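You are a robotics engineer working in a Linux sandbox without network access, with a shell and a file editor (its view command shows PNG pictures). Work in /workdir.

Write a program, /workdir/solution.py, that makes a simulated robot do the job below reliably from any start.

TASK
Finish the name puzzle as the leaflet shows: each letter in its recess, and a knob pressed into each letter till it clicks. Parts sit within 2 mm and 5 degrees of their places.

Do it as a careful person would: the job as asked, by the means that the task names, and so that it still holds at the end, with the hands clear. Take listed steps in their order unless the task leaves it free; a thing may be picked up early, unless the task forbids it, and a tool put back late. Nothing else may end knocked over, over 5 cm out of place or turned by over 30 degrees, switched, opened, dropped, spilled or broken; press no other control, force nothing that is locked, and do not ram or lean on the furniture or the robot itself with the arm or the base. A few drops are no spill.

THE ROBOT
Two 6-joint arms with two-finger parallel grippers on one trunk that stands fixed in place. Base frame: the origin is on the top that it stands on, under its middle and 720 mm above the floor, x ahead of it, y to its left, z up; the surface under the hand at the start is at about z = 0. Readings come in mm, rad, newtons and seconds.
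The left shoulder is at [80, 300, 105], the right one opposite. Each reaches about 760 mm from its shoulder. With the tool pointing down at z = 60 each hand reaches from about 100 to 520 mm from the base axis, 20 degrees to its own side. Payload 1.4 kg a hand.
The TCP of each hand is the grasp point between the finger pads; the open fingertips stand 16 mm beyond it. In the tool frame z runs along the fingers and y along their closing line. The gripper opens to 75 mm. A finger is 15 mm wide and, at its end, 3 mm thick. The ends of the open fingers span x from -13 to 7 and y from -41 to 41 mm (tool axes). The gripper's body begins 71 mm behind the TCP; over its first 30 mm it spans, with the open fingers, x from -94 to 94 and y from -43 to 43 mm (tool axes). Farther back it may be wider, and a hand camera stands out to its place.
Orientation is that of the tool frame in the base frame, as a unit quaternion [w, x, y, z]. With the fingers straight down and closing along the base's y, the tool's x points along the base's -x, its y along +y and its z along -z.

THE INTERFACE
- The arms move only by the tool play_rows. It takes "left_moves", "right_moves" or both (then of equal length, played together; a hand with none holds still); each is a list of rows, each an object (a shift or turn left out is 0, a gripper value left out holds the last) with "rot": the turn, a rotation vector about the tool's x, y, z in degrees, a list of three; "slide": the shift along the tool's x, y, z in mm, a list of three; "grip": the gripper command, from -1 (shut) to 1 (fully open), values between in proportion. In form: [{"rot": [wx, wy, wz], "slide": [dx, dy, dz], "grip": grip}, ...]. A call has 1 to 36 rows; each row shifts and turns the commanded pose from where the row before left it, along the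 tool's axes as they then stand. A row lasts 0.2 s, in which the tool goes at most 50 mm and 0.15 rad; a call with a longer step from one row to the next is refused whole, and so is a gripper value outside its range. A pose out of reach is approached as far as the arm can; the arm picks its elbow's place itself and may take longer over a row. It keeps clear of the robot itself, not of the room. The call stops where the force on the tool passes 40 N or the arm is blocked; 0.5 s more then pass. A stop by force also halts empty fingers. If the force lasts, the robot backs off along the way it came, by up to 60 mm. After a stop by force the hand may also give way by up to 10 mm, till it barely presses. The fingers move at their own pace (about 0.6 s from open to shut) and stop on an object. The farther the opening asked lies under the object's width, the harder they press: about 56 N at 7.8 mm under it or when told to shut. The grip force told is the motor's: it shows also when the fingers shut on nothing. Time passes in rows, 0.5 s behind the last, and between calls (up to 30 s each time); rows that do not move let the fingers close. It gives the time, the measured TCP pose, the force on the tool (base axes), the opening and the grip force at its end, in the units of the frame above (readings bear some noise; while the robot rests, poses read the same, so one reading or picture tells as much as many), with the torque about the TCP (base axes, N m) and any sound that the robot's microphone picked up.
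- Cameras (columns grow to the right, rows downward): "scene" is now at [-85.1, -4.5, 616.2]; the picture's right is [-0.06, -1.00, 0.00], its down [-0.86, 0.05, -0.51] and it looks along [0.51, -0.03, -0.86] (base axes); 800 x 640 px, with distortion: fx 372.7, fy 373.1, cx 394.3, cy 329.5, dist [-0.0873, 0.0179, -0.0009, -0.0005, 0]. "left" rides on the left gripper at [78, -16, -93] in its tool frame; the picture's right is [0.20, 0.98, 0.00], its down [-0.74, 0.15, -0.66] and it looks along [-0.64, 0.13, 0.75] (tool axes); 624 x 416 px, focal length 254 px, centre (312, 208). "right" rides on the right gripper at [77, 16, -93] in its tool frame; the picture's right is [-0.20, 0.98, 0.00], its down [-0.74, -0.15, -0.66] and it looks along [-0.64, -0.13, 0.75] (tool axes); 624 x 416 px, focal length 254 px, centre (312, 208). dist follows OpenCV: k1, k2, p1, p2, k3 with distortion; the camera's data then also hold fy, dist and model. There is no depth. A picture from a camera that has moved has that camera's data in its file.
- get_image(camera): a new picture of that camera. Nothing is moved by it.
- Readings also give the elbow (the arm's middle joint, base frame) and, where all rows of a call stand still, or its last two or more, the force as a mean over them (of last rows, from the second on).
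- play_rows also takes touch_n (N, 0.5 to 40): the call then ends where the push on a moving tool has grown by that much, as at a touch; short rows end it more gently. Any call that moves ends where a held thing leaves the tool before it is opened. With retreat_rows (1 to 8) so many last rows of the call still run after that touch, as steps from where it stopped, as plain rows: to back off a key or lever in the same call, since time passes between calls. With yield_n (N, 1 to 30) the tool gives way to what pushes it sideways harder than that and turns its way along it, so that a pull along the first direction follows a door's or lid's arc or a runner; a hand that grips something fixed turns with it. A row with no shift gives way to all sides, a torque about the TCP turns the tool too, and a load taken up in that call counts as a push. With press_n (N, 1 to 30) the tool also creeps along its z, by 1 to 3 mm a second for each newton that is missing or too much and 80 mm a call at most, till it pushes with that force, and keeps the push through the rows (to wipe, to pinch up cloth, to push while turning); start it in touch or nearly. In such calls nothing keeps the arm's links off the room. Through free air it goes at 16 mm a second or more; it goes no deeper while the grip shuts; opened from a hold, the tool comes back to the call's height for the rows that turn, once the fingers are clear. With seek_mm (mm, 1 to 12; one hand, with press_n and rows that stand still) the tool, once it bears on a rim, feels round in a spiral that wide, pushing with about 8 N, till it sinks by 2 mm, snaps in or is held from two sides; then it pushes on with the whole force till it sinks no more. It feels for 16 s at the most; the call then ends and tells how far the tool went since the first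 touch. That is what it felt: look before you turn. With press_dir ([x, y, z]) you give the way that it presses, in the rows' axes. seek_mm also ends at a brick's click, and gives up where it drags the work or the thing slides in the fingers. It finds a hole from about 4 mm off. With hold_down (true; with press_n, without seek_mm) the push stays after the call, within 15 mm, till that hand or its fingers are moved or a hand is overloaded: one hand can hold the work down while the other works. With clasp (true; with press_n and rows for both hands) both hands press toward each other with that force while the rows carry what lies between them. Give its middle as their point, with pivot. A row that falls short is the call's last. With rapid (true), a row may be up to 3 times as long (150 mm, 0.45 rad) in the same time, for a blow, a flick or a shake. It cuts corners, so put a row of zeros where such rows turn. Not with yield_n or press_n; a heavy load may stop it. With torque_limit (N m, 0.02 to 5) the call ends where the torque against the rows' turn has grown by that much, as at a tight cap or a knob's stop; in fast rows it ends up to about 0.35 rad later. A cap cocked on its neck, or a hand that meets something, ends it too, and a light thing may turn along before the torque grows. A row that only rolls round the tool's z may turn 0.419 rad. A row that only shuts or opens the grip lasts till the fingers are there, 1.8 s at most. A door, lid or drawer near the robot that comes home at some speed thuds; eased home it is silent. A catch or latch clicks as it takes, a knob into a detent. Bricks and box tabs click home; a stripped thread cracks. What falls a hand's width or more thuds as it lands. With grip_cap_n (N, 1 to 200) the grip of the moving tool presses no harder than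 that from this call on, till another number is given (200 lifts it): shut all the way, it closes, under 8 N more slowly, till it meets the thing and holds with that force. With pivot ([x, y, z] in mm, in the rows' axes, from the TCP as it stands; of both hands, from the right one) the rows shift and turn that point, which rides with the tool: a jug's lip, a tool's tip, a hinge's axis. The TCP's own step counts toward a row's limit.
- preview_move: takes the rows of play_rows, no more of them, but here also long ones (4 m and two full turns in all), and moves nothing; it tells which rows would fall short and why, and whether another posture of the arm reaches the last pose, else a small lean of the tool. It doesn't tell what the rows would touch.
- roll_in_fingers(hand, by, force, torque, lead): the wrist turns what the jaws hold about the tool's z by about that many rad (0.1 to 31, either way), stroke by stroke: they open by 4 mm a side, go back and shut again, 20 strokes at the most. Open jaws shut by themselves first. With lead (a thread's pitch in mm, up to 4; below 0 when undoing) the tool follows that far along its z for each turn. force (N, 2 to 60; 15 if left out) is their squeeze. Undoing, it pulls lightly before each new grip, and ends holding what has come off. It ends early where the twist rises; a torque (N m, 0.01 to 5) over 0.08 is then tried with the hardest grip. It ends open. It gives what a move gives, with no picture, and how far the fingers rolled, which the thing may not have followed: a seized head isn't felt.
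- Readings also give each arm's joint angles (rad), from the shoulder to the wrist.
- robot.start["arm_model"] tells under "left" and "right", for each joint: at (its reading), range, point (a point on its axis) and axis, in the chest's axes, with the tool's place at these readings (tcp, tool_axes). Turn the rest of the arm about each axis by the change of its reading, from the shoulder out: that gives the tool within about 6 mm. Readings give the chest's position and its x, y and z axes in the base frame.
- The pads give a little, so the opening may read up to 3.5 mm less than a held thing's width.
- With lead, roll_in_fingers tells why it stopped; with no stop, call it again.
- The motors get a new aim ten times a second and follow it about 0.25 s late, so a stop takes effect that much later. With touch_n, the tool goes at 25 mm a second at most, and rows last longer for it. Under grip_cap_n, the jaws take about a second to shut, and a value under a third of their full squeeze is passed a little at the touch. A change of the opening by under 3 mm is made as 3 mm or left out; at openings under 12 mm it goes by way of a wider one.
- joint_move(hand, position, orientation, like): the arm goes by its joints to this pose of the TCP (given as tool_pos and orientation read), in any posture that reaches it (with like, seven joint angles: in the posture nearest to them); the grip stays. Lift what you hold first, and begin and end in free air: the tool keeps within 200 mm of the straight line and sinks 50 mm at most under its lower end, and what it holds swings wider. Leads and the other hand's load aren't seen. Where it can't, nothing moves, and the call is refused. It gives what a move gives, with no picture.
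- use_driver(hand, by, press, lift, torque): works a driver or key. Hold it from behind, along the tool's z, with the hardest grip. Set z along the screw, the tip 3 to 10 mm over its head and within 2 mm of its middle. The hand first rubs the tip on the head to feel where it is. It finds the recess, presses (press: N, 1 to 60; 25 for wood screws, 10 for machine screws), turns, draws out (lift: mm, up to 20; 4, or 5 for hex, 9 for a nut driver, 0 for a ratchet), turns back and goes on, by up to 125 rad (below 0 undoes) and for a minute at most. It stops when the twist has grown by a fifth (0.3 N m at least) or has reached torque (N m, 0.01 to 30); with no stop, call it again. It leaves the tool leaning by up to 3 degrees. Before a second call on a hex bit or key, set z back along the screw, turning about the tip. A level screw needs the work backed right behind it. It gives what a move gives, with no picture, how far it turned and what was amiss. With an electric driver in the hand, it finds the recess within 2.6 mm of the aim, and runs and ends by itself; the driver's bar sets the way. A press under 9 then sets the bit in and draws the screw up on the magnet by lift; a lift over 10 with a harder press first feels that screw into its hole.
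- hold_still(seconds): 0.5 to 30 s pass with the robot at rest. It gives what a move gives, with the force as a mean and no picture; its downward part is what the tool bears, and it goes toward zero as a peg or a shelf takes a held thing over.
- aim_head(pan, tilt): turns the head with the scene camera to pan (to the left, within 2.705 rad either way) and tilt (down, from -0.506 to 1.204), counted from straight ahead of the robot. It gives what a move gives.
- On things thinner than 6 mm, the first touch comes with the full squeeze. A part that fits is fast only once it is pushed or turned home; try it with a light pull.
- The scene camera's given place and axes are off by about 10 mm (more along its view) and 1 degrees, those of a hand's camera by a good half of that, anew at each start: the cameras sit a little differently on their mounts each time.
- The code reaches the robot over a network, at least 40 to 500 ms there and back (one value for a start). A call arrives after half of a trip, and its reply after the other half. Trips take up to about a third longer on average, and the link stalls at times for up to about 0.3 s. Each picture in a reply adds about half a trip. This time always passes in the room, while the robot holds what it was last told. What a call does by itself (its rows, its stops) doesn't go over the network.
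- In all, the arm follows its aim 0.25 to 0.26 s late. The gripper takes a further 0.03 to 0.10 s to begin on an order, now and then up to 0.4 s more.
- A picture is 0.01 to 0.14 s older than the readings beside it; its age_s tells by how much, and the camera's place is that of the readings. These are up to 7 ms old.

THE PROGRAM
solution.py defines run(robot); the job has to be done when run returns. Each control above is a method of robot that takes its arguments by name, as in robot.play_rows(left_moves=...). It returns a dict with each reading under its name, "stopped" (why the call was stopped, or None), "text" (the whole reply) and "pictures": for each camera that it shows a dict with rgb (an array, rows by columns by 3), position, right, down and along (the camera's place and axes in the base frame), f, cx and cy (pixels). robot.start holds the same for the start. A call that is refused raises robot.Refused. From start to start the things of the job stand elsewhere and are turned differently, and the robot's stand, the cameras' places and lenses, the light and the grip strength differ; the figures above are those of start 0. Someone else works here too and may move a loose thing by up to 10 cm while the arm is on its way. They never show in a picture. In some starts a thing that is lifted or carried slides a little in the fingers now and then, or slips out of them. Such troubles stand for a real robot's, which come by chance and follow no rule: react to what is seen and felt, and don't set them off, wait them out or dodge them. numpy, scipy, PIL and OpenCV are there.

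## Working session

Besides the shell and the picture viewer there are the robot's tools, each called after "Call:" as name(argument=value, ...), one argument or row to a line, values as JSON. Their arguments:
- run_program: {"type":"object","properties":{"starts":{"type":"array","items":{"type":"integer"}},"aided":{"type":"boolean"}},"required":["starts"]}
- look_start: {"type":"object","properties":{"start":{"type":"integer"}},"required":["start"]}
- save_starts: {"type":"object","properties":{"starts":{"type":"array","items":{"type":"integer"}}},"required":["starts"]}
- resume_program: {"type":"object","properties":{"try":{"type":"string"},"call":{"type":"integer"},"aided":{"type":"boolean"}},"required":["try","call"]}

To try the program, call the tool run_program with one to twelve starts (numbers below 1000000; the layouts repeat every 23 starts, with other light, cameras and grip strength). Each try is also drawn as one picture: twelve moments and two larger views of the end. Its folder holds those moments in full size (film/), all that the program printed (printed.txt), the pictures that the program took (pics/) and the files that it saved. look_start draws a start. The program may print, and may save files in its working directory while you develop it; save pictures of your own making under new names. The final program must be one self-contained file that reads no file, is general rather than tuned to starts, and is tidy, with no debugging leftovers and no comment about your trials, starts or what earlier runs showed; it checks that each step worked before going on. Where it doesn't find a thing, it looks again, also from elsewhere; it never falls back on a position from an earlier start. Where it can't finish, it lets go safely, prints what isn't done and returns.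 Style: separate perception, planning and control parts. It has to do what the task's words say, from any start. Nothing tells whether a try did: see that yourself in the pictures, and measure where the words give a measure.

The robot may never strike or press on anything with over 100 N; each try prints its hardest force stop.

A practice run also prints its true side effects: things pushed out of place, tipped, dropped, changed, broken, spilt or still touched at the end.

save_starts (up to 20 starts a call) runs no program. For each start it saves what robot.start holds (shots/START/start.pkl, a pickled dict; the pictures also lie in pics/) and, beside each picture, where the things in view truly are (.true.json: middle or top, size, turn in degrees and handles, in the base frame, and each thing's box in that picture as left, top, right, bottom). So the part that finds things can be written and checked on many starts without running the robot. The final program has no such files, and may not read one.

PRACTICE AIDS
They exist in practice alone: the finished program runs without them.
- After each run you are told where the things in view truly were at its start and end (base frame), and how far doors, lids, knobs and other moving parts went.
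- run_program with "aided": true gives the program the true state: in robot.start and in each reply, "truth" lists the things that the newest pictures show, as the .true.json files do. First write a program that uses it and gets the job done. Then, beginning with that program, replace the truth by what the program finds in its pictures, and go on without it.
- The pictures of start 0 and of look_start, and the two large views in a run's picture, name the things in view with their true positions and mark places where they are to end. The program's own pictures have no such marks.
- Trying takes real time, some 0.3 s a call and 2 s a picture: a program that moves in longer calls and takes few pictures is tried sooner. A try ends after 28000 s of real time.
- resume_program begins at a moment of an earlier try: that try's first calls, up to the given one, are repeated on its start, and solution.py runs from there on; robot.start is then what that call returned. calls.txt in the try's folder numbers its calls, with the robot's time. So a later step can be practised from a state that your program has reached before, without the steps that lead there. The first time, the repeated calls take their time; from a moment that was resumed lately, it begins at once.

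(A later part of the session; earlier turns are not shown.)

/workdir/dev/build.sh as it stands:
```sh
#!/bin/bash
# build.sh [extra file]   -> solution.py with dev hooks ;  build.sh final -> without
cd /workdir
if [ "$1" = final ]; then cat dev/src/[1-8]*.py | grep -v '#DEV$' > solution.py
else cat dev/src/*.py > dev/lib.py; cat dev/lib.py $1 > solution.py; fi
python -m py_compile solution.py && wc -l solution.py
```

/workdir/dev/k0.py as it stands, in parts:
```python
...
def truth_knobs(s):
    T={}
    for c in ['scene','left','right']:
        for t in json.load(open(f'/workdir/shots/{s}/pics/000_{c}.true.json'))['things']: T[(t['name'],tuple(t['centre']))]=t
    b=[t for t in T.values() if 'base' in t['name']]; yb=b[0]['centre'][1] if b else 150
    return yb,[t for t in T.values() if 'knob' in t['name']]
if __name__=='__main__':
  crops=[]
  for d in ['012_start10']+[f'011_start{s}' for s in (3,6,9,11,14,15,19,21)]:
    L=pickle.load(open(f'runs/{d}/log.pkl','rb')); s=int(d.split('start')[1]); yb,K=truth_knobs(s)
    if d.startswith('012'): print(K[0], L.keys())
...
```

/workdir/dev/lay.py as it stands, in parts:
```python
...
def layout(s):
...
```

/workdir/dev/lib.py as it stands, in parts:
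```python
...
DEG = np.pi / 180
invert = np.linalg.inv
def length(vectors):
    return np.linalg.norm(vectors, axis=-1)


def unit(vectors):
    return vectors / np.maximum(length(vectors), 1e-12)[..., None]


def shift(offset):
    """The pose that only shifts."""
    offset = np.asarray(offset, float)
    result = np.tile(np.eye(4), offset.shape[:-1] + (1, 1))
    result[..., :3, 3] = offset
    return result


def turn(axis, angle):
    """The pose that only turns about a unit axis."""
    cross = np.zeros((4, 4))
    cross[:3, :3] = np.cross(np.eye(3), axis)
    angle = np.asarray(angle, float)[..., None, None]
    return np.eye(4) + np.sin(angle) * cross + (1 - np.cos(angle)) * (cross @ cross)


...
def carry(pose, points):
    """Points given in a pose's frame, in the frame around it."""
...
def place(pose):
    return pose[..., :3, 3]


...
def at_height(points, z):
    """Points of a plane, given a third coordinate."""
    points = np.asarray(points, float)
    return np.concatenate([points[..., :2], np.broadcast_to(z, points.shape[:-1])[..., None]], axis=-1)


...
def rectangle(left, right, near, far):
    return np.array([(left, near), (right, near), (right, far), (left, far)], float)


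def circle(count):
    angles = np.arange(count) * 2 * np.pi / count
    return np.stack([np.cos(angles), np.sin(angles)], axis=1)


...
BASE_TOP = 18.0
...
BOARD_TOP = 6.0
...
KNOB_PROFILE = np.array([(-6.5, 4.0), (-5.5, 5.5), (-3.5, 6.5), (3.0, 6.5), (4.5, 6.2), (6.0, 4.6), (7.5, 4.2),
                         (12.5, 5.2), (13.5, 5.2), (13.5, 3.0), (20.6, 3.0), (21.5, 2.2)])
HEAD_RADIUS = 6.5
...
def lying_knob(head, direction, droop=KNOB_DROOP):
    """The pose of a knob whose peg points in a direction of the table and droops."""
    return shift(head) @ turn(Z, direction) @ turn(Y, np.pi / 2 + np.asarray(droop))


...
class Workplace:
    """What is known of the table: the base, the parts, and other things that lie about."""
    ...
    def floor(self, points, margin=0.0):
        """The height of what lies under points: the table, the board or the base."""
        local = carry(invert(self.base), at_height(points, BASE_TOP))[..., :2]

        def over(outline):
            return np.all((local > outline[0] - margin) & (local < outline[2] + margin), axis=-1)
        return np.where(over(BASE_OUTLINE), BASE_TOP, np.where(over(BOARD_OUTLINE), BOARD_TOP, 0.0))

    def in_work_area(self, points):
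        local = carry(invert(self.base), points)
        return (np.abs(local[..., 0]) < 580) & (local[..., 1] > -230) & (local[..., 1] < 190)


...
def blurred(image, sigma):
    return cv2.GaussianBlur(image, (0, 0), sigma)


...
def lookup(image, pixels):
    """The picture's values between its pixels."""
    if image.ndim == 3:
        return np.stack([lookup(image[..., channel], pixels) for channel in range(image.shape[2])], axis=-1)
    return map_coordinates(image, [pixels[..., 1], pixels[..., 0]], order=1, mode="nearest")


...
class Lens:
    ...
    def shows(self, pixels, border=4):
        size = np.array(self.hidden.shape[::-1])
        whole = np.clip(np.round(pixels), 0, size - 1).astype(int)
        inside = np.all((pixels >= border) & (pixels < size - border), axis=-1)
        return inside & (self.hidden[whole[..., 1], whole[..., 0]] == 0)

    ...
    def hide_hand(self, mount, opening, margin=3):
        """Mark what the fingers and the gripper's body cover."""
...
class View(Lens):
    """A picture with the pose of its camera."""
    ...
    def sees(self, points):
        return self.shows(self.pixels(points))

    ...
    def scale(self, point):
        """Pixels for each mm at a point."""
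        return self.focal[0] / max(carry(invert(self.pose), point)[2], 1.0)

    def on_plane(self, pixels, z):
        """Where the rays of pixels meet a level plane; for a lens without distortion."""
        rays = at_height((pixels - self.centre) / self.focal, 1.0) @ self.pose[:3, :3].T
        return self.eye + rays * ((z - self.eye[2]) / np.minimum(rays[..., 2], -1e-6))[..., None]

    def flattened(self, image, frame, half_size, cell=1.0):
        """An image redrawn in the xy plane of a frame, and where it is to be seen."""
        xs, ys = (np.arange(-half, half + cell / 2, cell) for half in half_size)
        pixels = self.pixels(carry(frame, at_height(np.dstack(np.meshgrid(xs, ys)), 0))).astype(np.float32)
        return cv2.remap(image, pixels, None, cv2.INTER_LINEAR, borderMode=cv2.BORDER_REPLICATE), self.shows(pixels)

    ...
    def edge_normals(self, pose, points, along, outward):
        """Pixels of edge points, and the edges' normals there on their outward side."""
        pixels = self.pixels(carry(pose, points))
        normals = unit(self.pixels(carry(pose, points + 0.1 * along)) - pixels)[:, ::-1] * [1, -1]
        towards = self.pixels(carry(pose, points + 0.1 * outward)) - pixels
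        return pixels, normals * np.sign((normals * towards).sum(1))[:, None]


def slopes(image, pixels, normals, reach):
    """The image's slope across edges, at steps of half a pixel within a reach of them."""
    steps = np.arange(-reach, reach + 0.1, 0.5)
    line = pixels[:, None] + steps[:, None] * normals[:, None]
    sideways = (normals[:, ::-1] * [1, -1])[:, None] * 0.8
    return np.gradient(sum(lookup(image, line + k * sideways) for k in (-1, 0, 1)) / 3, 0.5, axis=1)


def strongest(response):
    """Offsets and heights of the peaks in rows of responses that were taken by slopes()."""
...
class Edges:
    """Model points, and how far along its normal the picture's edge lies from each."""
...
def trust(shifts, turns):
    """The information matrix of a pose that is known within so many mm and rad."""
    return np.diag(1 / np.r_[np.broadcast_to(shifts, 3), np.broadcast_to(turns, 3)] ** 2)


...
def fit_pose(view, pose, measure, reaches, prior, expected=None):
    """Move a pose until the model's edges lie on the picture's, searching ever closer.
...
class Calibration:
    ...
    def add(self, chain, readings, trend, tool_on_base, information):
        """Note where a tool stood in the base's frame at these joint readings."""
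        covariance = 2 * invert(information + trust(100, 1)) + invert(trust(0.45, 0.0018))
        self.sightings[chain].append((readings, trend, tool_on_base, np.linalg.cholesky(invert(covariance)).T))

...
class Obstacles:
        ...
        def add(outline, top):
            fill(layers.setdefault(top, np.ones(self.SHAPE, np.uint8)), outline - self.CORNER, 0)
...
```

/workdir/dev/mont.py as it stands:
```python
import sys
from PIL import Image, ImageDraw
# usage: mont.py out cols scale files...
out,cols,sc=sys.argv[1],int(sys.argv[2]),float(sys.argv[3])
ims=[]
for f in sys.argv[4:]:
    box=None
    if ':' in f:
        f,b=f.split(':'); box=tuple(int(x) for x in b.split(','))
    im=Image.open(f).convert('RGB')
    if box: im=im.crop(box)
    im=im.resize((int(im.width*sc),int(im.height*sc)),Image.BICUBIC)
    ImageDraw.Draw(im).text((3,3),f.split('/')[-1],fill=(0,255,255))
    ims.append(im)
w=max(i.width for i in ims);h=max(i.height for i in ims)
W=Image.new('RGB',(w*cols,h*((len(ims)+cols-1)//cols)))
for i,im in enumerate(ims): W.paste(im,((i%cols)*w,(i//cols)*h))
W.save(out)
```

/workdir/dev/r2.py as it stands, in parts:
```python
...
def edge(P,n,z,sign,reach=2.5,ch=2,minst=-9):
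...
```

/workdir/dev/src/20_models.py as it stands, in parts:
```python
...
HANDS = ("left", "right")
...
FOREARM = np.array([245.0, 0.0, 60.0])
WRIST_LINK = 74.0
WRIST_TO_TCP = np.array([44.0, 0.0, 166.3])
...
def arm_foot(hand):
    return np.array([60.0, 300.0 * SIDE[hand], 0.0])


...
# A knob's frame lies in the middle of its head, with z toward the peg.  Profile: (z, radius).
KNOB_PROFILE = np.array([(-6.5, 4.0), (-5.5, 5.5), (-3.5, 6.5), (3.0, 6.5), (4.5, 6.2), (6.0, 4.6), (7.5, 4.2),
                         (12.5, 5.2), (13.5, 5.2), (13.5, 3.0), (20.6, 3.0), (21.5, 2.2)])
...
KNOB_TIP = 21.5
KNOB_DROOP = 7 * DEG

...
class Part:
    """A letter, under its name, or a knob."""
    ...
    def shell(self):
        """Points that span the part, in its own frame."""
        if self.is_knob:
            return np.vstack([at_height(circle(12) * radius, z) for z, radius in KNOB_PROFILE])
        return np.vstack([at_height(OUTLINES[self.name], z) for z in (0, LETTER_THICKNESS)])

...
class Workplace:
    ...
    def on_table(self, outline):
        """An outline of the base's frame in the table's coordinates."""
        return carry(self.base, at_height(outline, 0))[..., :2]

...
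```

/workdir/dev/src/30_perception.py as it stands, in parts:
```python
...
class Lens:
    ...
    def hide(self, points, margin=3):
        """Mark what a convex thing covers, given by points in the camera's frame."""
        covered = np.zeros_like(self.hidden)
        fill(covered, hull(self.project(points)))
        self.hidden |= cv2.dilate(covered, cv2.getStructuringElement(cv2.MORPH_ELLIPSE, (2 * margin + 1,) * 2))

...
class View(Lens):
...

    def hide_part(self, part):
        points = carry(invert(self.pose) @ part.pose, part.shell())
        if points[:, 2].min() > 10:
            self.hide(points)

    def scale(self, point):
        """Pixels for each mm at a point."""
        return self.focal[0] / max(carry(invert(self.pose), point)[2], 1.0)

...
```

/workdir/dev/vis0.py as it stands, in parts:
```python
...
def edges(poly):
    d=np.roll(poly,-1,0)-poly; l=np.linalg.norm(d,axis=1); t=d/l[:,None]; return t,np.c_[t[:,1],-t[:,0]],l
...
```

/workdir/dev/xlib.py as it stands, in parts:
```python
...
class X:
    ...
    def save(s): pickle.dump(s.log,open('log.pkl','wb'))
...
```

View /workdir/dev/m1.png

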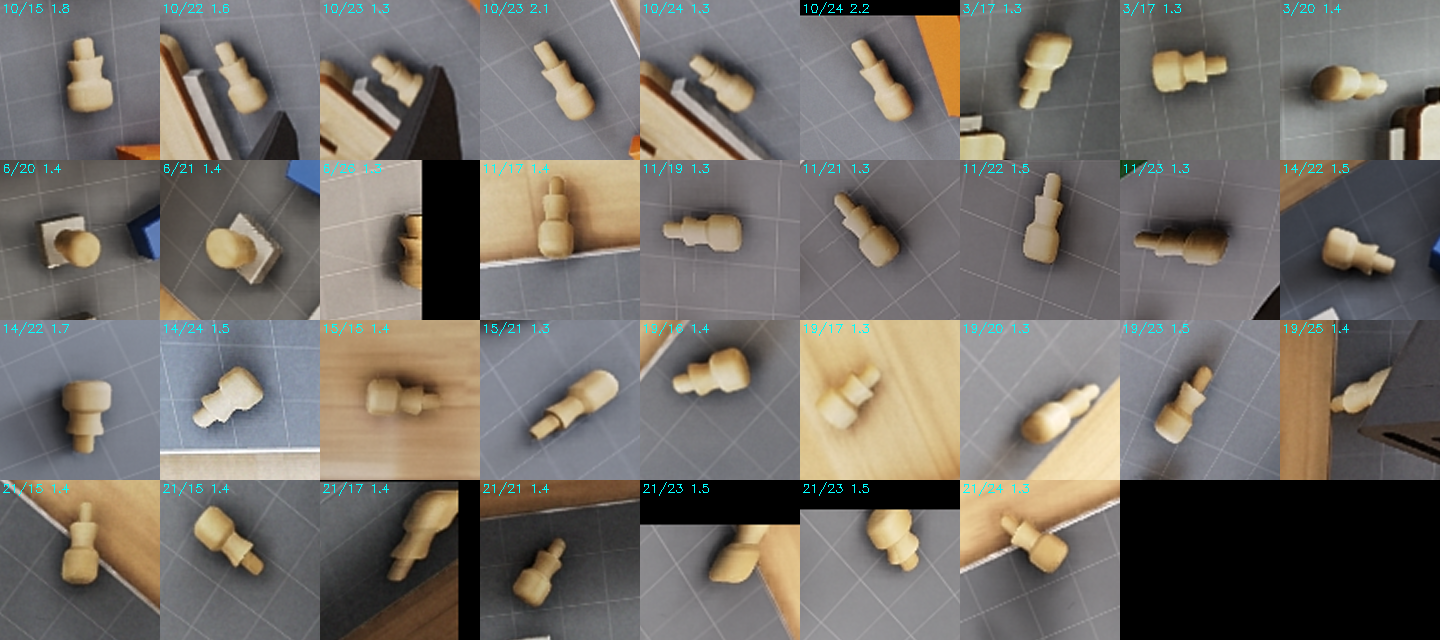

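```bash
cd /workdir; cat > dev/src/45_knobs.py <<'EOF'
# ======================================================================================
# Perception: knobs
# ======================================================================================


def knob_surface():
    """Rows (z, radius, slant of the normal) along a knob's profile, its rims included."""
    steps = np.diff(KNOB_PROFILE, axis=0)
    slants = np.arctan2(-steps[:, 1], steps[:, 0])
    rows = [(*(corner + share * step), slant) for corner, step, slant in zip(KNOB_PROFILE, steps, slants)
            for share in np.arange(0.2, length(step), 0.4) / length(step)]
    rims = zip(KNOB_PROFILE, np.r_[-np.pi / 2, slants], np.r_[slants, np.pi / 2])
    return np.array(rows + [(*corner, slant) for corner, first, last in rims for slant in np.arange(first, last, 0.02)])


KNOB_SURFACE = knob_surface()


def knob_outline(eye):
    """Points, directions and normals of a knob's outline for an eye in its frame."""
    z, radius, slant = np.tile(KNOB_SURFACE, (2, 1)).T
    cosine = (radius - np.tan(slant) * (eye[2] - z)) / max(length(eye[:2]), 1e-6)
    around = np.arctan2(eye[1], eye[0]) + np.repeat([-1, 1], len(z) // 2) * np.arccos(np.clip(cosine, -1, 1))
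    outward = np.c_[np.cos(around), np.sin(around)]
    points = at_height(outward * radius[:, None], z)[np.abs(cosine) < 1]
    normals = at_height(outward * np.cos(slant)[:, None], np.sin(slant))[np.abs(cosine) < 1]
    spaced = np.unique(np.round(points / 1.3) @ [1, 100, 10000], return_index=True)[1]
    points, normals = points[spaced], normals[spaced]
    sights = unit(eye - points)
    ray = (points + 0.4 * normals)[:, None] + np.arange(-24, 25, 1.5)[:, None] * sights[:, None]
    free = np.all(length(ray[..., :2]) > np.interp(ray[..., 2], *KNOB_PROFILE.T, left=0, right=0), axis=1)
    return points[free], np.cross(normals, sights)[free], normals[free]


def edge_field(view):
    """Each pixel's edge direction, doubled, as a complex number; its size is near 1 on clear edges."""
    logs = np.log(view.smooth + 25)
    channels = np.dstack([logs.mean(2), 1.5 * (logs[..., 0] - logs[..., 2])])
    down, right = np.gradient(channels, axis=(0, 1))
    gradient = right + 1j * down
    field = (gradient ** 2).sum(2) / ((np.abs(gradient) ** 2).sum(2) + 0.02 ** 2) * (view.hidden == 0)
    return field.astype(np.complex64)


def match_knob(view, field, poses, radius):
    """The best score of some knob poses, each slid within a radius, with that pose and its slide in pixels."""
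    reach = int(radius * view.scale(place(poses[0]))) + 1
    slides = np.array(list(itertools.product(range(-reach, reach + 1), repeat=2)))
    best = (-1.0, None, None)
    for pose in poses:
        pixels, normals = view.edge_normals(pose, *knob_outline(carry(invert(pose), view.eye)))
        cells = np.clip(np.round(pixels).astype(int) + slides[:, None], 0, np.array(field.shape[::-1]) - 1)
        scores = (field[cells[..., 1], cells[..., 0]] @ (normals @ [1, -1j]) ** 2).real / len(pixels)
        if scores.max() > best[0]:
            best = (scores.max(), pose, slides[scores.argmax()])
    return best


def fit_knob(view, pose, reaches, prior, expected=None):
    """Fit a knob to the edges around it."""
    def measure(pose, reach):
        points, along, outward = knob_outline(carry(invert(pose), view.eye))
        keep = view.sees(carry(pose, points))
        pixels, normals = view.edge_normals(pose, points[keep], along[keep], outward[keep])
        across = slopes(view.smooth, pixels, normals, reach)
        offsets, peaks = strongest(np.hypot(length(across), 2 * (across[..., 0] - across[..., 2])))
        return Edges(points[keep], normals, offsets, peaks > 4, np.ones(keep.sum()))
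    return fit_pose(view, pose, measure, reaches, prior, expected)


def knob_spots(view, workplace, near, radius, count):
    """Places within a radius where something small with edges all round lies on the table."""
    frame = shift(at_height(near, BOARD_TOP + 4))
    flat, seen = view.flattened(np.log(view.smooth + 25), frame, (radius, radius))
    down, right = np.gradient(blurred(np.dstack([flat.mean(2), 1.5 * (flat[..., 0] - flat[..., 2])]), 1.2), axis=(0, 1))
    gradient = right + 1j * down
    weight = cv2.erode(seen.astype(np.uint8), np.ones((5, 5))) / ((np.abs(gradient) ** 2).sum(2) + 0.02 ** 2)
    energy, doubled = weight * (np.abs(gradient) ** 2).sum(2), weight * (gradient ** 2).sum(2)
    corners = blurred(energy, 7) - np.hypot(blurred(doubled.real, 7), blurred(doubled.imag, 7))
    rows, columns = np.nonzero((corners == cv2.dilate(corners, np.ones((21, 21)))) & (corners > 0.06) & seen)
    order = np.argsort(-corners[rows, columns])
    spots = place(frame) + at_height(np.c_[columns, rows][order] - radius, 0)
    keep = workplace.in_work_area(spots) & (workplace.floor(spots) < BASE_TOP)
    keep &= view.eye[2] - spots[:, 2] > 0.5 * length(view.eye - spots)
    return spots[keep][:count]


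def is_wooden(view, pose):
    """Whether a knob at this pose would have the colour of wood."""
    pixels = view.pixels(carry(pose, np.outer(np.arange(-3, 19), Z)))
    red, green, blue = np.percentile(lookup(view.smooth, pixels), 40, axis=0)
    return red > 45 and 0.2 < blue / red < 0.92 and 0.25 < (green - blue) / max(red - blue, 1) < 0.95


def find_knobs(view, workplace, near, radius):
    """Fits of the knobs that lie or stand within a radius of a place."""
    field, fits = edge_field(view), []
    for spot in knob_spots(view, workplace, near, radius, 10):
        directions = np.arange(0, 360, 12) * DEG
        middle = at_height(spot, workplace.floor(spot) + HEAD_RADIUS - 0.7)
        score, pose, slide = match_knob(view, field, lying_knob(middle, directions) @ shift(-6 * Z), 9)
        if score > 0.3:
            ends = view.on_plane(view.pixels(middle) + np.array([0 * slide, slide]), middle[2])
            pose = shift(ends[1] - ends[0]) @ pose
            fit = fit_knob(view, pose, (3, 2, 2), trust((2, 5, 5), (0.3, 0.1, 0.01)))
            fit.score = score  #DEV
            fit.wood = is_wooden(view, fit.pose)  #DEV
            fits.append(fit)
    return fits


EOF
dev/build.sh; cat > dev/k1.py <<'EOF'
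import sys; sys.path.insert(0,'/workdir/dev')
from k0 import *
from lay import layout
crops=[]
def crop(V,v,p,txt,pose=None,col=(0,255,255)):
    px=V.pixels(p); sc=V.scale(p); r=26*sc
    A=np.array([[2*r/160,0,px[0]-r],[0,2*r/160,px[1]-r]])
    c=cv2.warpAffine(v['picture']['rgb'],A,(160,160),flags=cv2.INTER_CUBIC|cv2.WARP_INVERSE_MAP)
    if pose is not None:
        for q in (V.pixels(carry(pose,knob_outline(carry(invert(pose),V.eye))[0]))-px+r)*80/r: cv2.circle(c,(int(round(q[0])),int(round(q[1]))),0,(255,0,0))
    cv2.putText(c,txt,(2,12),0,.37,col); return c
def sheet(crops,n=9):
    crops=crops[:6*n]; crops=crops+[crops[0]*0]*(-len(crops)%n)
    Image.fromarray(np.vstack([np.hstack(crops[i:i+n]) for i in range(0,len(crops),n)])).save('dev/m1.png')
if __name__=='__main__':
  tp=[];fp=[];miss=[];t0=time.time();nv=0
  for d in ['012_start10']+[f'011_start{s}' for s in (3,6,9,11,14,15,19,21)]:
    L=pickle.load(open(f'runs/{d}/log.pkl','rb')); s=int(d.split('start')[1]); yb,K=truth_knobs(s)
    base=L['base']; M=base@invert(shift([295,yb,18])@turn(Z,-np.pi/2)); W=Workplace(base)
    P=carry(M,np.array([k['centre'] for k in K],float))
    for i,v in enumerate(L['views']):
        if not v['hand'] or i<15: continue
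        V=View(v['picture'],v['pose']); V.hide_hand(v['mount'],v['opening']); nv+=1
        fits=find_knobs(V,W,V.eye,300); hit=set()
        for f in fits:
            c=carry(f.pose,7.5*Z); dd=length(P-c); j=dd.argmin()
            txt=f'{s}/{i} {f.score:.2f} {f.support:.2f} {f.count} {"w" if f.wood else ""}'
            if dd[j]<22:
                hit.add(j); dy=(np.arctan2(f.pose[1,2],f.pose[0,2])/DEG-K[j]['yaw']+180)%360-180
                tp.append((f.score,crop(V,v,c,txt+f' {dy:.0f}',f.pose)))
            else: fp.append((f.score,f.wood,crop(V,v,c,txt,f.pose,(255,0,255))))
        for j,p in enumerate(P):
            if j not in hit and V.shows(V.pixels(p[None]),20)[0] and length(V.eye-p)<320 and unit(V.eye-p)[2]>.55: miss.append(crop(V,v,p,f'MISS {s}/{i}'))
  print(len(tp),len(fp),sum(f[1] for f in fp),len(miss),(time.time()-t0)/nv)
  sheet(miss[:12]+[c[-1] for c in sorted(tp,key=lambda c:c[0])[:24]]+[c[-1] for c in sorted(fp,key=lambda c:-c[0]-c[1])[:18]])
  print(np.sort([c[0] for c in tp]))
EOF
python dev/k1.py
```

```text
1491 solution.py
116 695 212 16 0.6135369757170318
[0.3  0.31 0.32 0.32 0.32 0.33 0.35 0.35 0.35 0.35 0.35 0.36 0.36 0.36 0.36 0.37 0.37 0.37 0.38 0.39 0.39 0.39 0.39 0.4  0.4  0.4  0.41 0.41 0.41 0.41 0.41 0.41 0.42 0.42 0.42 0.43 0.43 0.43 0.43
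 0.44 0.44 0.44 0.45 0.45 0.45 0.46 0.46 0.47 0.47 0.48 0.49 0.49 0.49 0.49 0.49 0.49 0.49 0.5  0.5  0.5  0.51 0.51 0.51 0.51 0.51 0.52 0.52 0.54 0.54 0.54 0.55 0.55 0.55 0.55 0.56 0.56 0.57 0.57
 0.59 0.59 0.6  0.61 0.61 0.62 0.63 0.63 0.64 0.65 0.66 0.66 0.67 0.68 0.68 0.68 0.68 0.69 0.71 0.72 0.72 0.73 0.73 0.75 0.76 0.76 0.77 0.77 0.78 0.79 0.79 0.79 0.8  0.8  0.81 0.82 0.82 0.84]
```

View /workdir/dev/m1.png

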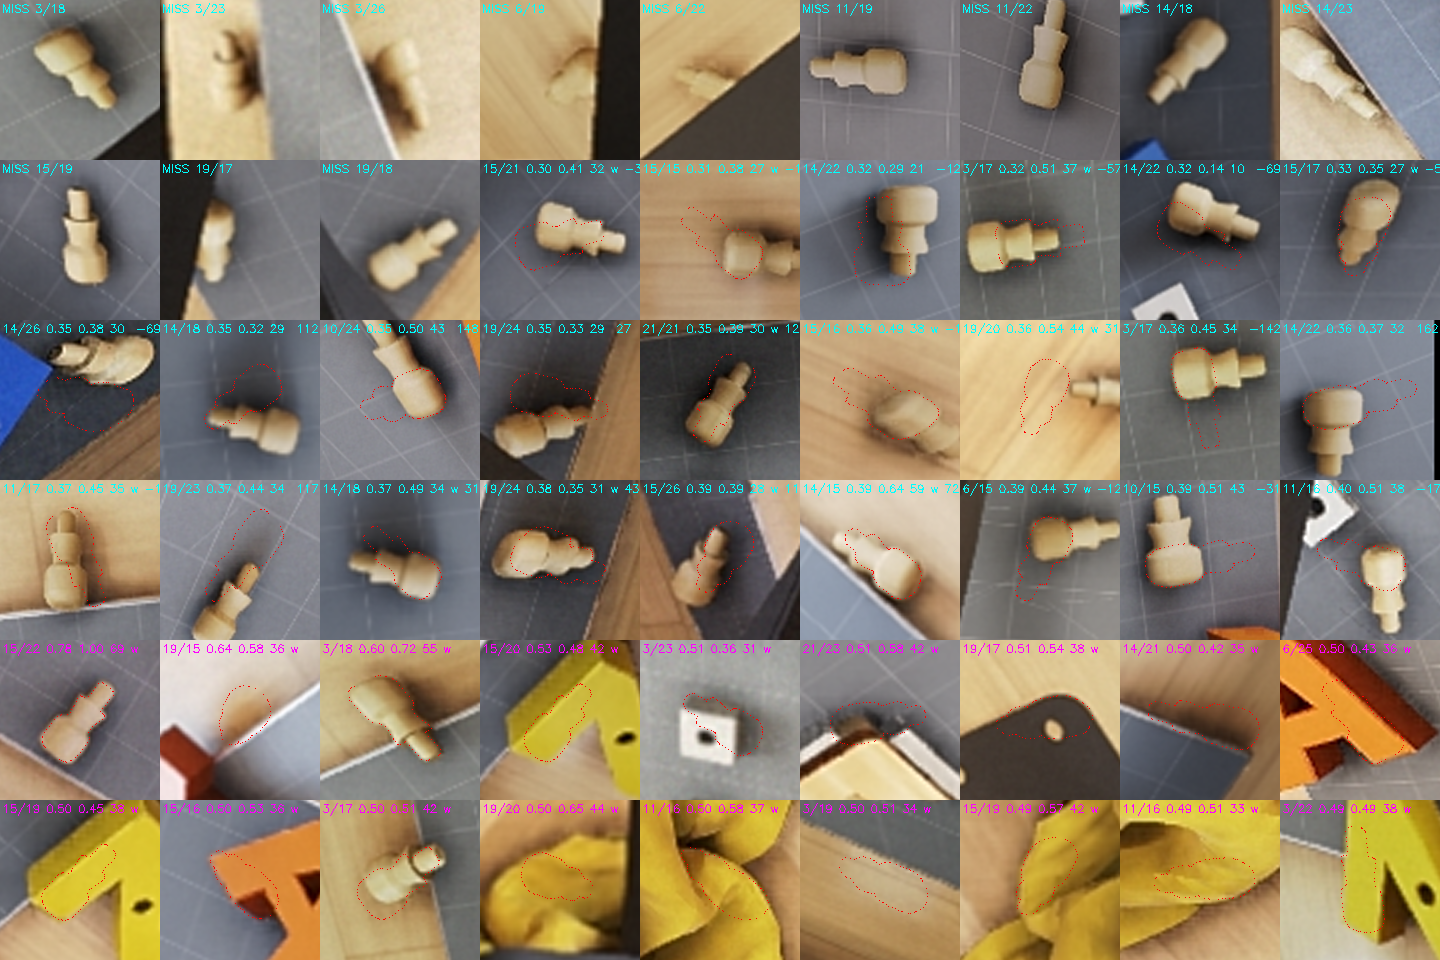

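```bash
cd /workdir; python - <<'EOF'
import re
p='dev/src/45_knobs.py'; s=open(p).read()
a=s.index('def edge_field'); b=s.index('def fit_knob')
s=s[:a]+'''def edge_field(view):
    """The directions of sharp edges, doubled, as vectors whose length is near 1 on a clear edge."""
    logs = np.log(view.rgb + 25)
    channels = np.dstack([logs.mean(2), PAR['c'] * (logs[..., 0] - logs[..., 2])])
    down, right = np.gradient(blurred(channels, PAR['s0']) - PAR['hp'] * blurred(channels, PAR['s1']), axis=(0, 1))
    energy = (down ** 2 + right ** 2).sum(2)
    weight = (view.hidden == 0) / (PAR['own'] * energy + (1 - PAR['own']) * blurred(energy, PAR['s2']) + PAR['eps'] ** 2)
    return (np.dstack([(right ** 2 - down ** 2).sum(2), (2 * right * down).sum(2)]) * weight[..., None]).astype(np.float32)


PAR = dict(c=1.5, s0=0.8, s1=3, hp=1, own=0.6, s2=2, eps=0.012)


def match_knob(view, field, poses, radius):
    """The best score of some knob poses, each slid within a radius, with that pose and its slide in pixels."""
    middle = carry(poses[0], KNOB_MIDDLE)
    reach, half = (int(size * view.scale(middle)) + 1 for size in (radius, 26))
    centre = np.round(view.pixels(middle)).astype(int)
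    patch = cv2.warpAffine(field, np.c_[np.eye(2), reach + half - centre], (2 * (reach + half) + 1,) * 2)
    best = (-1.0, poses[0], np.zeros(2))
    for pose in poses:
        pixels, normals = view.edge_normals(pose, *knob_outline(carry(invert(pose), view.eye)))
        columns, rows = np.clip(np.round(pixels).astype(int) - centre + half, 0, 2 * half).T
        template = np.zeros((2 * half + 1, 2 * half + 1, 2), np.float32)
        np.add.at(template, (rows, columns), np.c_[normals[:, 0] ** 2 - normals[:, 1] ** 2, 2 * normals.prod(1)] / len(pixels))
        _, score, _, corner = cv2.minMaxLoc(cv2.matchTemplate(patch, template, cv2.TM_CCORR))
        if score > best[0]:
            best = (score, pose, np.array(corner) - reach)
    return best


'''+s[b:]
s=s.replace("shift(-6 * Z), 9)","shift(-KNOB_MIDDLE), 17)").replace("KNOB_SURFACE = knob_surface()","KNOB_SURFACE = knob_surface()\nKNOB_MIDDLE = 7.0 * Z")
open(p,'w').write(s)
EOF
dev/build.sh; cat > dev/k2.py <<'EOF'
import sys; sys.path.insert(0,'/workdir/dev')
from k1 import *
import lib
def data():
  for d in ['012_start10']+[f'011_start{s}' for s in (3,6,9,11,14,15,19,21)]:
    L=pickle.load(open(f'runs/{d}/log.pkl','rb')); s=int(d.split('start')[1]); yb,K=truth_knobs(s)
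    base=L['base']; M=base@invert(shift([295,yb,18])@turn(Z,-np.pi/2)); W=Workplace(base)
    P=carry(M,np.array([k['centre'] for k in K],float))
    for i,v in enumerate(L['views']):
        if not v['hand'] or i<15: continue
        V=View(v['picture'],v['pose']); V.hide_hand(v['mount'],v['opening'])
        yield s,i,v,V,W,K,P
if __name__=='__main__':
  # profile refinement on clear knobs
  rows=[];crops=[]
  for s,i,v,V,W,K,P in data():
    for k,p in zip(K,P):
        if k['tilt']==83 and k['centre'][2]==12 and V.shows(V.pixels(p[None]),25)[0] and V.scale(p)>1.15 and unit(V.eye-p)[2]>.6:
            sc,pose,sl=match_knob(V,edge_field(V),lying_knob(p,(k['yaw']+np.array([-8,0,8]))*DEG)@shift(-KNOB_MIDDLE),20)
            e=V.on_plane(V.pixels(p)+np.array([0*sl,sl]),p[2]); pose=shift(e[1]-e[0])@pose
            f=fit_knob(V,pose,(3,2,2,2),trust((3,5,5),(.3,.03,.01)))
            if f.support>.8: rows.append((V,f.pose)); crops.append(crop(V,v,carry(f.pose,KNOB_MIDDLE),f'{sc:.2f} {f.support:.2f} {f.pose[2,3]:.1f} {np.arcsin(-f.pose[2,2])/DEG:.1f}',f.pose))
  sheet(crops); pts=[]
  for V,pose in rows:
    points,along,out=knob_outline(carry(invert(pose),V.eye)); px,n=V.edge_normals(pose,points,along,out)
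    ac=slopes(V.smooth,px,n,2); off,pk=strongest(np.hypot(length(ac),2*(ac[...,0]-ac[...,2])))
    g=((V.pixels(carry(pose,points+.1*out))-px)*n).sum(1)*10
    q=points+out*(off/g)[:,None]; pts.append(np.c_[q[:,2],length(q[:,:2])][V.sees(carry(pose,points))])
  pts=np.vstack(pts); im=np.full((400,1400,3),255,np.uint8); f=lambda q:(int((q[0]+8)*45),int(380-q[1]*45))
  for z in range(-8,23): cv2.line(im,f((z,0)),f((z,8)),(220,220,220)); cv2.putText(im,str(z),f((z,-.3)),0,.4,(0,0,0))
  for r in range(8): cv2.line(im,f((-8,r)),f((23,r)),(220,220,220))
  for q in pts: cv2.circle(im,f(q),1,(0,0,255),-1)
  cv2.polylines(im,[np.array([f(q) for q in KNOB_PROFILE])],False,(255,0,0)); Image.fromarray(im).save('dev/m2.png'); print(len(rows))
EOF
python dev/k2.py
```

```text
1499 solution.py
1
```

```bash
cd /workdir; sed -i "s/(k\['yaw'\]+np.array(\[-8,0,8\]))\*DEG/np.arange(0,360,10)*DEG/" dev/k2.py; python dev/k2.py; python dev/mont.py dev/m3.png 1 1 dev/m1.png:0,0,1440,640 dev/m2.png
```

```text
33
```

View /workdir/dev/m3.png

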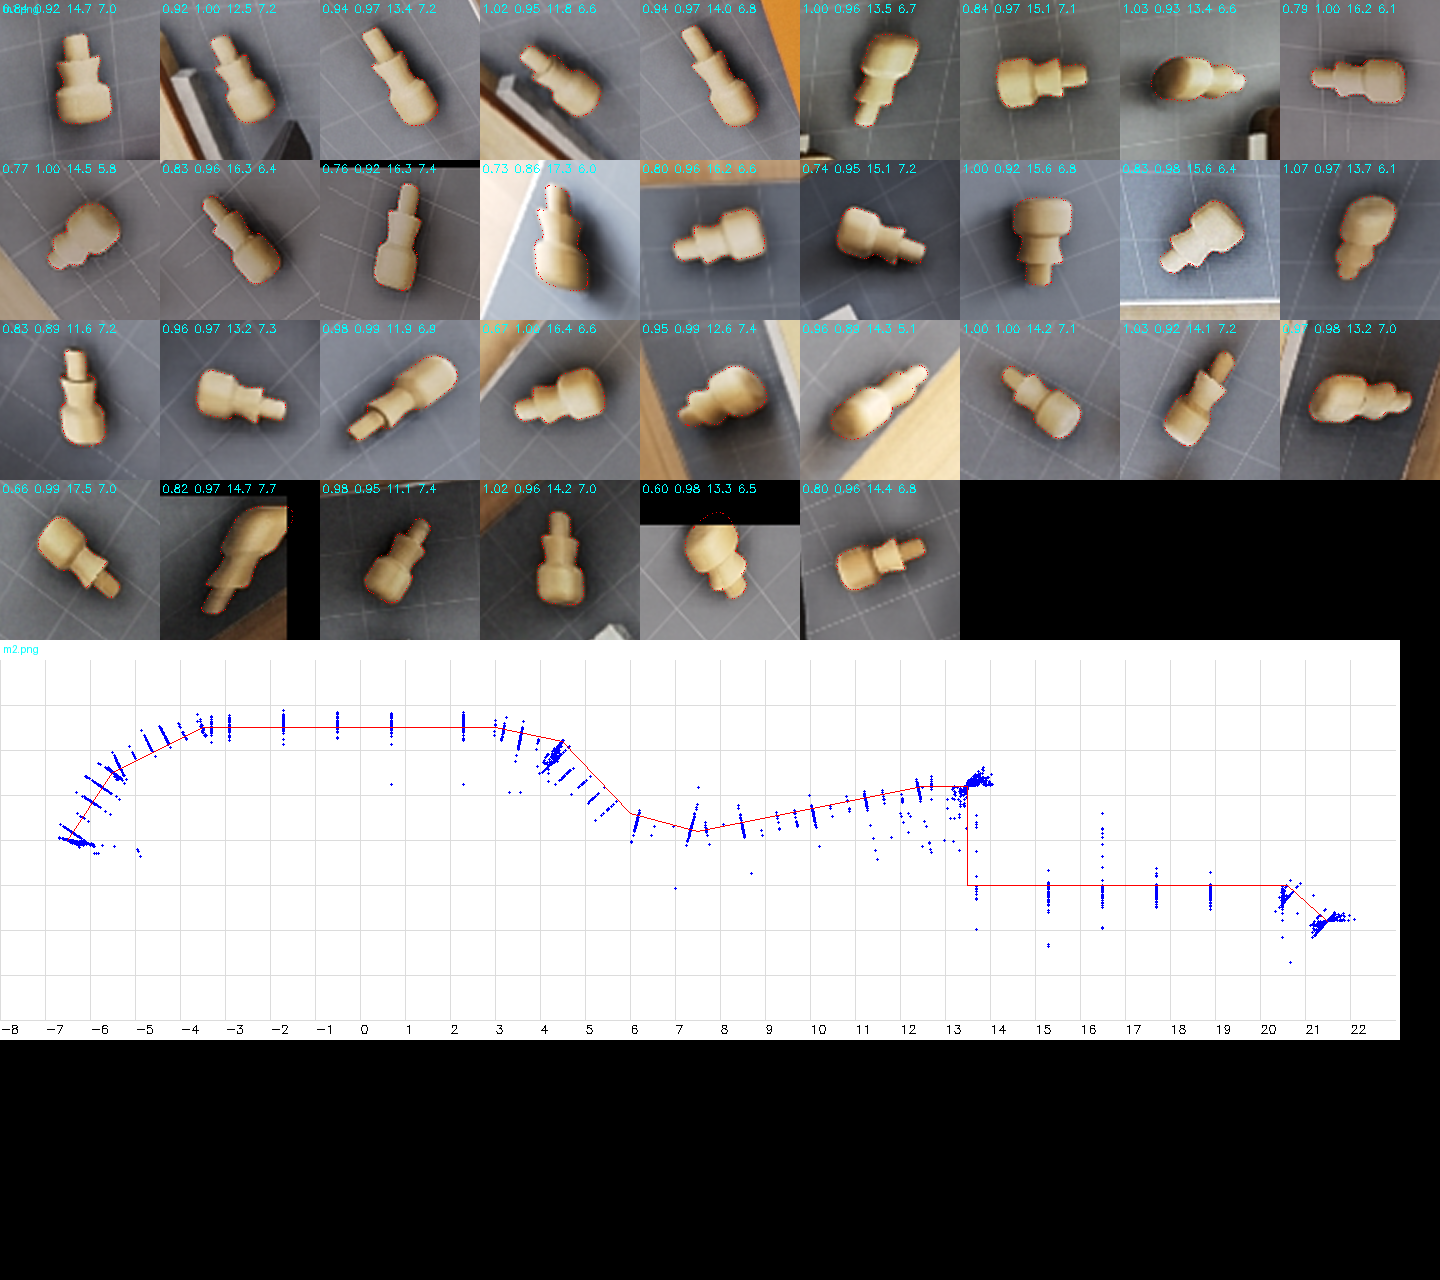

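```bash
cd /workdir; python - <<'EOF'
p='dev/src/20_models.py'; s=open(p).read()
a=s.index('KNOB_PROFILE ='); b=s.index('KNOB_DROOP =')
s=s[:a]+'''KNOB_PROFILE = np.array([(-6.45, 3.9), (-5.6, 5.5), (-4.4, 6.3), (-3.3, 6.55), (2.6, 6.55), (4.2, 5.95), (6.0, 4.35),
                         (7.3, 4.05), (9.5, 4.45), (13.65, 5.35), (13.65, 2.85), (20.5, 2.8), (21.5, 2.2)])
HEAD_RADIUS = 6.5
KNOB_MIDDLE = 7.0 * Z
KNOB_SHOULDER = 13.65
KNOB_TIP = 21.5
'''+s[b:]
open(p,'w').write(s)
p='dev/src/45_knobs.py'; s=open(p).read()
s=s.replace("\nKNOB_MIDDLE = 7.0 * Z","").replace("if score > 0.3:","if score > 0.35:")
open(p,'w').write(s)
EOF
dev/build.sh; sed -i 's/dy=(np.arctan2.*$/dy=0/' dev/k1.py; python dev/k1.py
```

```text
1499 solution.py
123 699 227 16 0.7188470004707255
[0.43 0.44 0.44 0.45 0.46 0.46 0.47 0.5  0.5  0.51 0.51 0.52 0.53 0.54 0.55 0.55 0.58 0.58 0.58 0.58 0.59 0.6  0.61 0.61 0.61 0.61 0.62 0.62 0.62 0.62 0.62 0.62 0.63 0.63 0.63 0.64 0.64 0.65 0.65
 0.65 0.66 0.67 0.67 0.68 0.69 0.69 0.69 0.7  0.7  0.71 0.71 0.71 0.72 0.72 0.72 0.73 0.73 0.74 0.74 0.75 0.75 0.75 0.75 0.75 0.75 0.76 0.76 0.77 0.77 0.78 0.78 0.79 0.8  0.8  0.81 0.81 0.82 0.82
 0.82 0.82 0.82 0.82 0.83 0.83 0.84 0.84 0.84 0.85 0.85 0.86 0.86 0.87 0.87 0.87 0.88 0.88 0.88 0.88 0.88 0.9  0.91 0.91 0.91 0.93 0.93 0.94 0.94 0.94 0.94 0.95 0.95 0.95 0.95 0.96 0.98 0.98 0.99
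 1.03 1.03 1.04 1.04 1.05 1.07]
```

View /workdir/dev/m1.png

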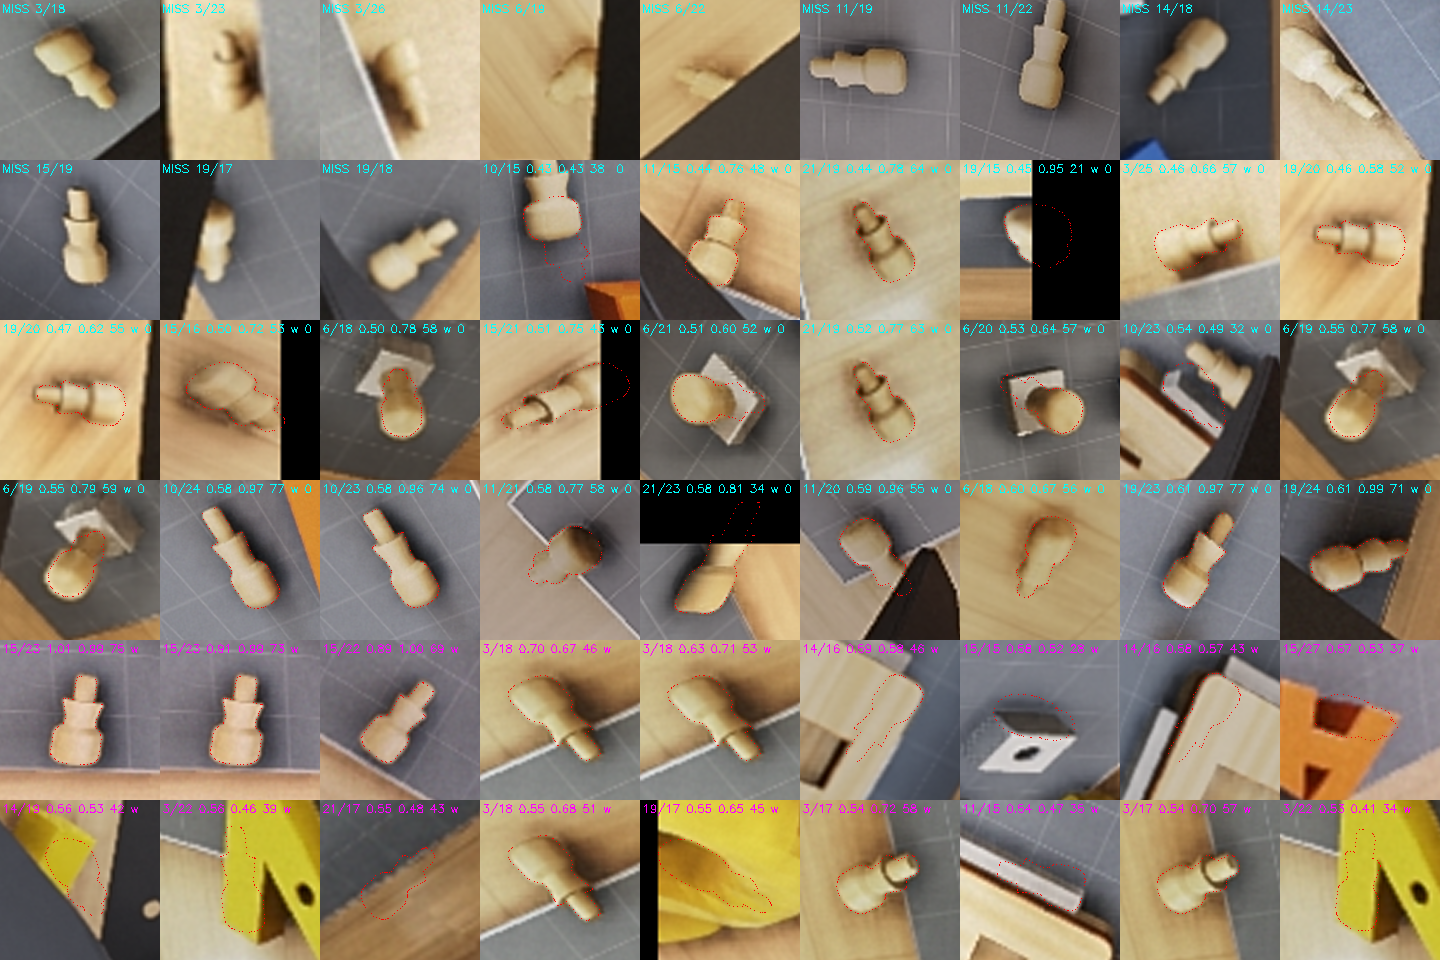

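```bash
cd /workdir; python - <<'EOF'
p='dev/src/45_knobs.py'; s=open(p).read()
a=s.index('def edge_field'); b=s.index('def match_knob')
s=s[:a]+'''def grey_and_warmth(image):
    logs = np.log(image + 25)
    return np.dstack([logs.mean(2), 1.5 * (logs[..., 0] - logs[..., 2])])


def edge_field(image, floor):
    """The directions of edges, doubled, as vectors whose length is near 1 on a clear edge."""
    down, right = np.gradient(image, axis=(0, 1))
    energy = (down ** 2 + right ** 2).sum(2)
    doubled = np.dstack([(right ** 2 - down ** 2).sum(2), (2 * right * down).sum(2)])
    return (doubled / (0.6 * energy + 0.4 * blurred(energy, 2) + floor ** 2)[..., None]).astype(np.float32)


def sharp_edges(view):
    channels = grey_and_warmth(view.rgb)
    return edge_field(blurred(channels, 0.8) - blurred(channels, 3), 0.012) * (view.hidden == 0)[..., None]


def doubled(normals):
    return np.c_[normals[:, 0] ** 2 - normals[:, 1] ** 2, 2 * normals.prod(1)]


'''+s[b:]
s=s.replace("np.c_[normals[:, 0] ** 2 - normals[:, 1] ** 2, 2 * normals.prod(1)] / len(pixels)","doubled(normals) / len(pixels)")
a=s.index('def knob_spots')
s=s[:a]+'''def knob_likeness(view, field, pose):
    """How clearly a knob shows at a pose: it has edges on all sides and the colour of wood."""
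    points, along, outward = knob_outline(carry(invert(pose), view.eye))
    pixels, normals = view.edge_normals(pose, points, along, outward)
    agreement = np.max([(lookup(field, pixels + step * normals) * doubled(normals)).sum(1) for step in (-0.6, 0, 0.6)], axis=0)
    sideways = points @ np.cross(Z, carry(invert(pose), view.eye)) > 0
    quarters = 2 * (points[:, 2] > KNOB_MIDDLE[2] - 2) + sideways
    scores = np.sort([np.minimum(agreement[quarters == quarter], 1).mean() for quarter in np.unique(quarters)])
    red, green, blue = np.percentile(lookup(view.smooth, view.pixels(carry(pose, np.outer(np.arange(-3, 19), Z)))), 30, axis=0)
    wooden = red > 40 and 0.25 < blue / red < 0.93 and 0.2 < (green - blue) / (red - blue) < 0.95
    return (scores.mean() + scores[:2].mean()) / 2 * wooden


def knob_spots(view, workplace, near, radius):
    """Places within a radius where edges of many directions lie close together, the likeliest first."""
    frame = shift(at_height(near, BOARD_TOP + 4))
    flat, seen = view.flattened(view.smooth, frame, (radius, radius))
    field = edge_field(blurred(grey_and_warmth(flat), 1.2), 0.02) * cv2.erode(seen.astype(np.uint8), np.ones((5, 5)))[..., None]
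    corners = blurred(length(field), 8) - length(blurred(field, 8))
    rows, columns = np.nonzero((corners == cv2.dilate(corners, np.ones((25, 25)))) & (corners > 0.05) & seen)
    spots = place(frame) + at_height(np.c_[columns, rows][np.argsort(-corners[rows, columns])] - radius, 0)
    steep = view.eye[2] - spots[:, 2] > 0.5 * length(view.eye - spots)
    return spots[steep & workplace.in_work_area(spots) & (workplace.floor(spots) < BASE_TOP)]


def find_knobs(view, workplace, near, radius):
    """The knobs that lie or stand within a radius of a place, as likenesses and fits, the clearest first."""
    field, found = sharp_edges(view), []
    for spot in knob_spots(view, workplace, near, radius)[:16]:
        middle = at_height(spot, workplace.floor(spot) + HEAD_RADIUS - 0.8)
        score, pose, slide = match_knob(view, field, lying_knob(middle, np.arange(0, 360, 12) * DEG) @ shift(-KNOB_MIDDLE), 17)
        if score > 0.3:
            ends = view.on_plane(view.pixels(middle) + np.array([0 * slide, slide]), middle[2])
            fit = fit_knob(view, shift(ends[1] - ends[0]) @ pose, (3, 2, 2), trust((3, 5, 5), (0.3, 0.15, 0.01)))
            found.append((knob_likeness(view, field, fit.pose), fit))
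    kept = []
    for likeness, fit in sorted(found, key=lambda pair: -pair[0]):
        if likeness > 0.15 and all(length(carry(fit.pose, KNOB_MIDDLE) - carry(other.pose, KNOB_MIDDLE)) > 14 for _, other in kept):
            kept.append((likeness, fit))
    return kept


'''
open(p,'w').write(s)
p='dev/src/30_perception.py'; s=open(p).read()
a=s.index('    def hide_part'); b=s.index('    def scale')
s=s[:a]+'''    def hide_solid(self, points):
        """Mark what a convex thing covers."""
        local = carry(invert(self.pose), points)
        if local[:, 2].min() > 10:
            self.hide(local)

    def hide_things(self, workplace):
        """Mark what is no knob: the letters, the base, the arms' feet and the clutter."""
        for letter in workplace.letters.values():
            self.hide_solid(carry(letter.pose, letter.shell()))
        outlines = [workplace.on_table(rectangle(u, u + 45, -48, 48)) for u in np.linspace(-177, 132, 8)]
        outlines += [arm_foot(hand)[:2] + FOOT_PLATE for hand in HANDS] + workplace.clutter
        for outline in outlines:
            self.hide_solid(np.vstack([at_height(outline, BOARD_TOP), at_height(outline, BASE_TOP)]))

'''+s[b:]
open(p,'w').write(s)
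p='dev/src/20_models.py'; s=open(p).read()
s=s.replace("WRIST_LINK = 74.0","FOOT_PLATE = rectangle(-36, 36, -100, 100)\nWRIST_LINK = 74.0")
open(p,'w').write(s)
EOF
dev/build.sh; cat > dev/k3.py <<'EOF'
from k2 import *
tp=[];fp=[];miss=[];t0=time.time();nv=0
for s,i,v,V,W,K,P in data():
    W0=layout(s); M=W.base@invert(W0.base)
    W.letters={n:Part(n,M@l.pose) for n,l in W0.letters.items()}; W.clutter=[carry(M,at_height(c,0))[:,:2] for c in W0.clutter]
    V.hide_things(W); nv+=1; hit=set()
    for lk,f in find_knobs(V,W,V.eye,300):
        c=carry(f.pose,7.5*Z); dd=length(P-c); j=dd.argmin(); txt=f'{s}/{i} {lk:.2f} {f.support:.2f} {f.count}'
        if dd[j]<22: hit.add(j); tp.append((lk,crop(V,v,c,txt,f.pose)))
        else: fp.append((lk,crop(V,v,c,txt,f.pose,(255,0,255))))
    for j,p in enumerate(P):
        if j not in hit and V.shows(V.pixels(p[None]),20)[0] and length(V.eye-p)<320 and unit(V.eye-p)[2]>.55: miss.append(crop(V,v,p,f'MISS {s}/{i}'))
print(len(tp),len(fp),len(miss),(time.time()-t0)/nv)
sheet(miss[:9]+[c[-1] for c in sorted(tp,key=lambda c:c[0])[:18]]+[c[-1] for c in sorted(fp,key=lambda c:-c[0])[:27]])
print(np.sort([c[0] for c in tp])); print(np.sort([c[0] for c in fp])[::-1][:50])
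EOF
python dev/k3.py
```

```text
1520 solution.py
108 536 2 1.1680958219753799
[0.19 0.2  0.28 0.28 0.28 0.3  0.33 0.34 0.37 0.38 0.41 0.41 0.41 0.43 0.43 0.43 0.44 0.49 0.5  0.5  0.51 0.53 0.53 0.54 0.59 0.59 0.61 0.61 0.61 0.62 0.62 0.63 0.63 0.63 0.64 0.64 0.65 0.66 0.68
 0.69 0.7  0.71 0.71 0.73 0.73 0.73 0.76 0.76 0.76 0.77 0.78 0.78 0.78 0.79 0.79 0.8  0.81 0.81 0.82 0.83 0.84 0.85 0.88 0.88 0.88 0.88 0.88 0.89 0.89 0.89 0.9  0.9  0.9  0.91 0.92 0.92 0.92 0.92
 0.92 0.92 0.92 0.92 0.93 0.93 0.93 0.93 0.93 0.93 0.93 0.93 0.93 0.94 0.94 0.94 0.94 0.94 0.95 0.95 0.95 0.95 0.96 0.96 0.96 0.96 0.97 0.97 0.98 0.98]
[0.96 0.95 0.7  0.69 0.62 0.57 0.55 0.53 0.52 0.52 0.51 0.51 0.51 0.5  0.49 0.49 0.49 0.49 0.49 0.48 0.48 0.48 0.48 0.48 0.48 0.47 0.47 0.47 0.46 0.46 0.46 0.46 0.45 0.45 0.45 0.45 0.45 0.45 0.44
 0.44 0.44 0.44 0.44 0.44 0.44 0.44 0.44 0.44 0.43 0.43]
```

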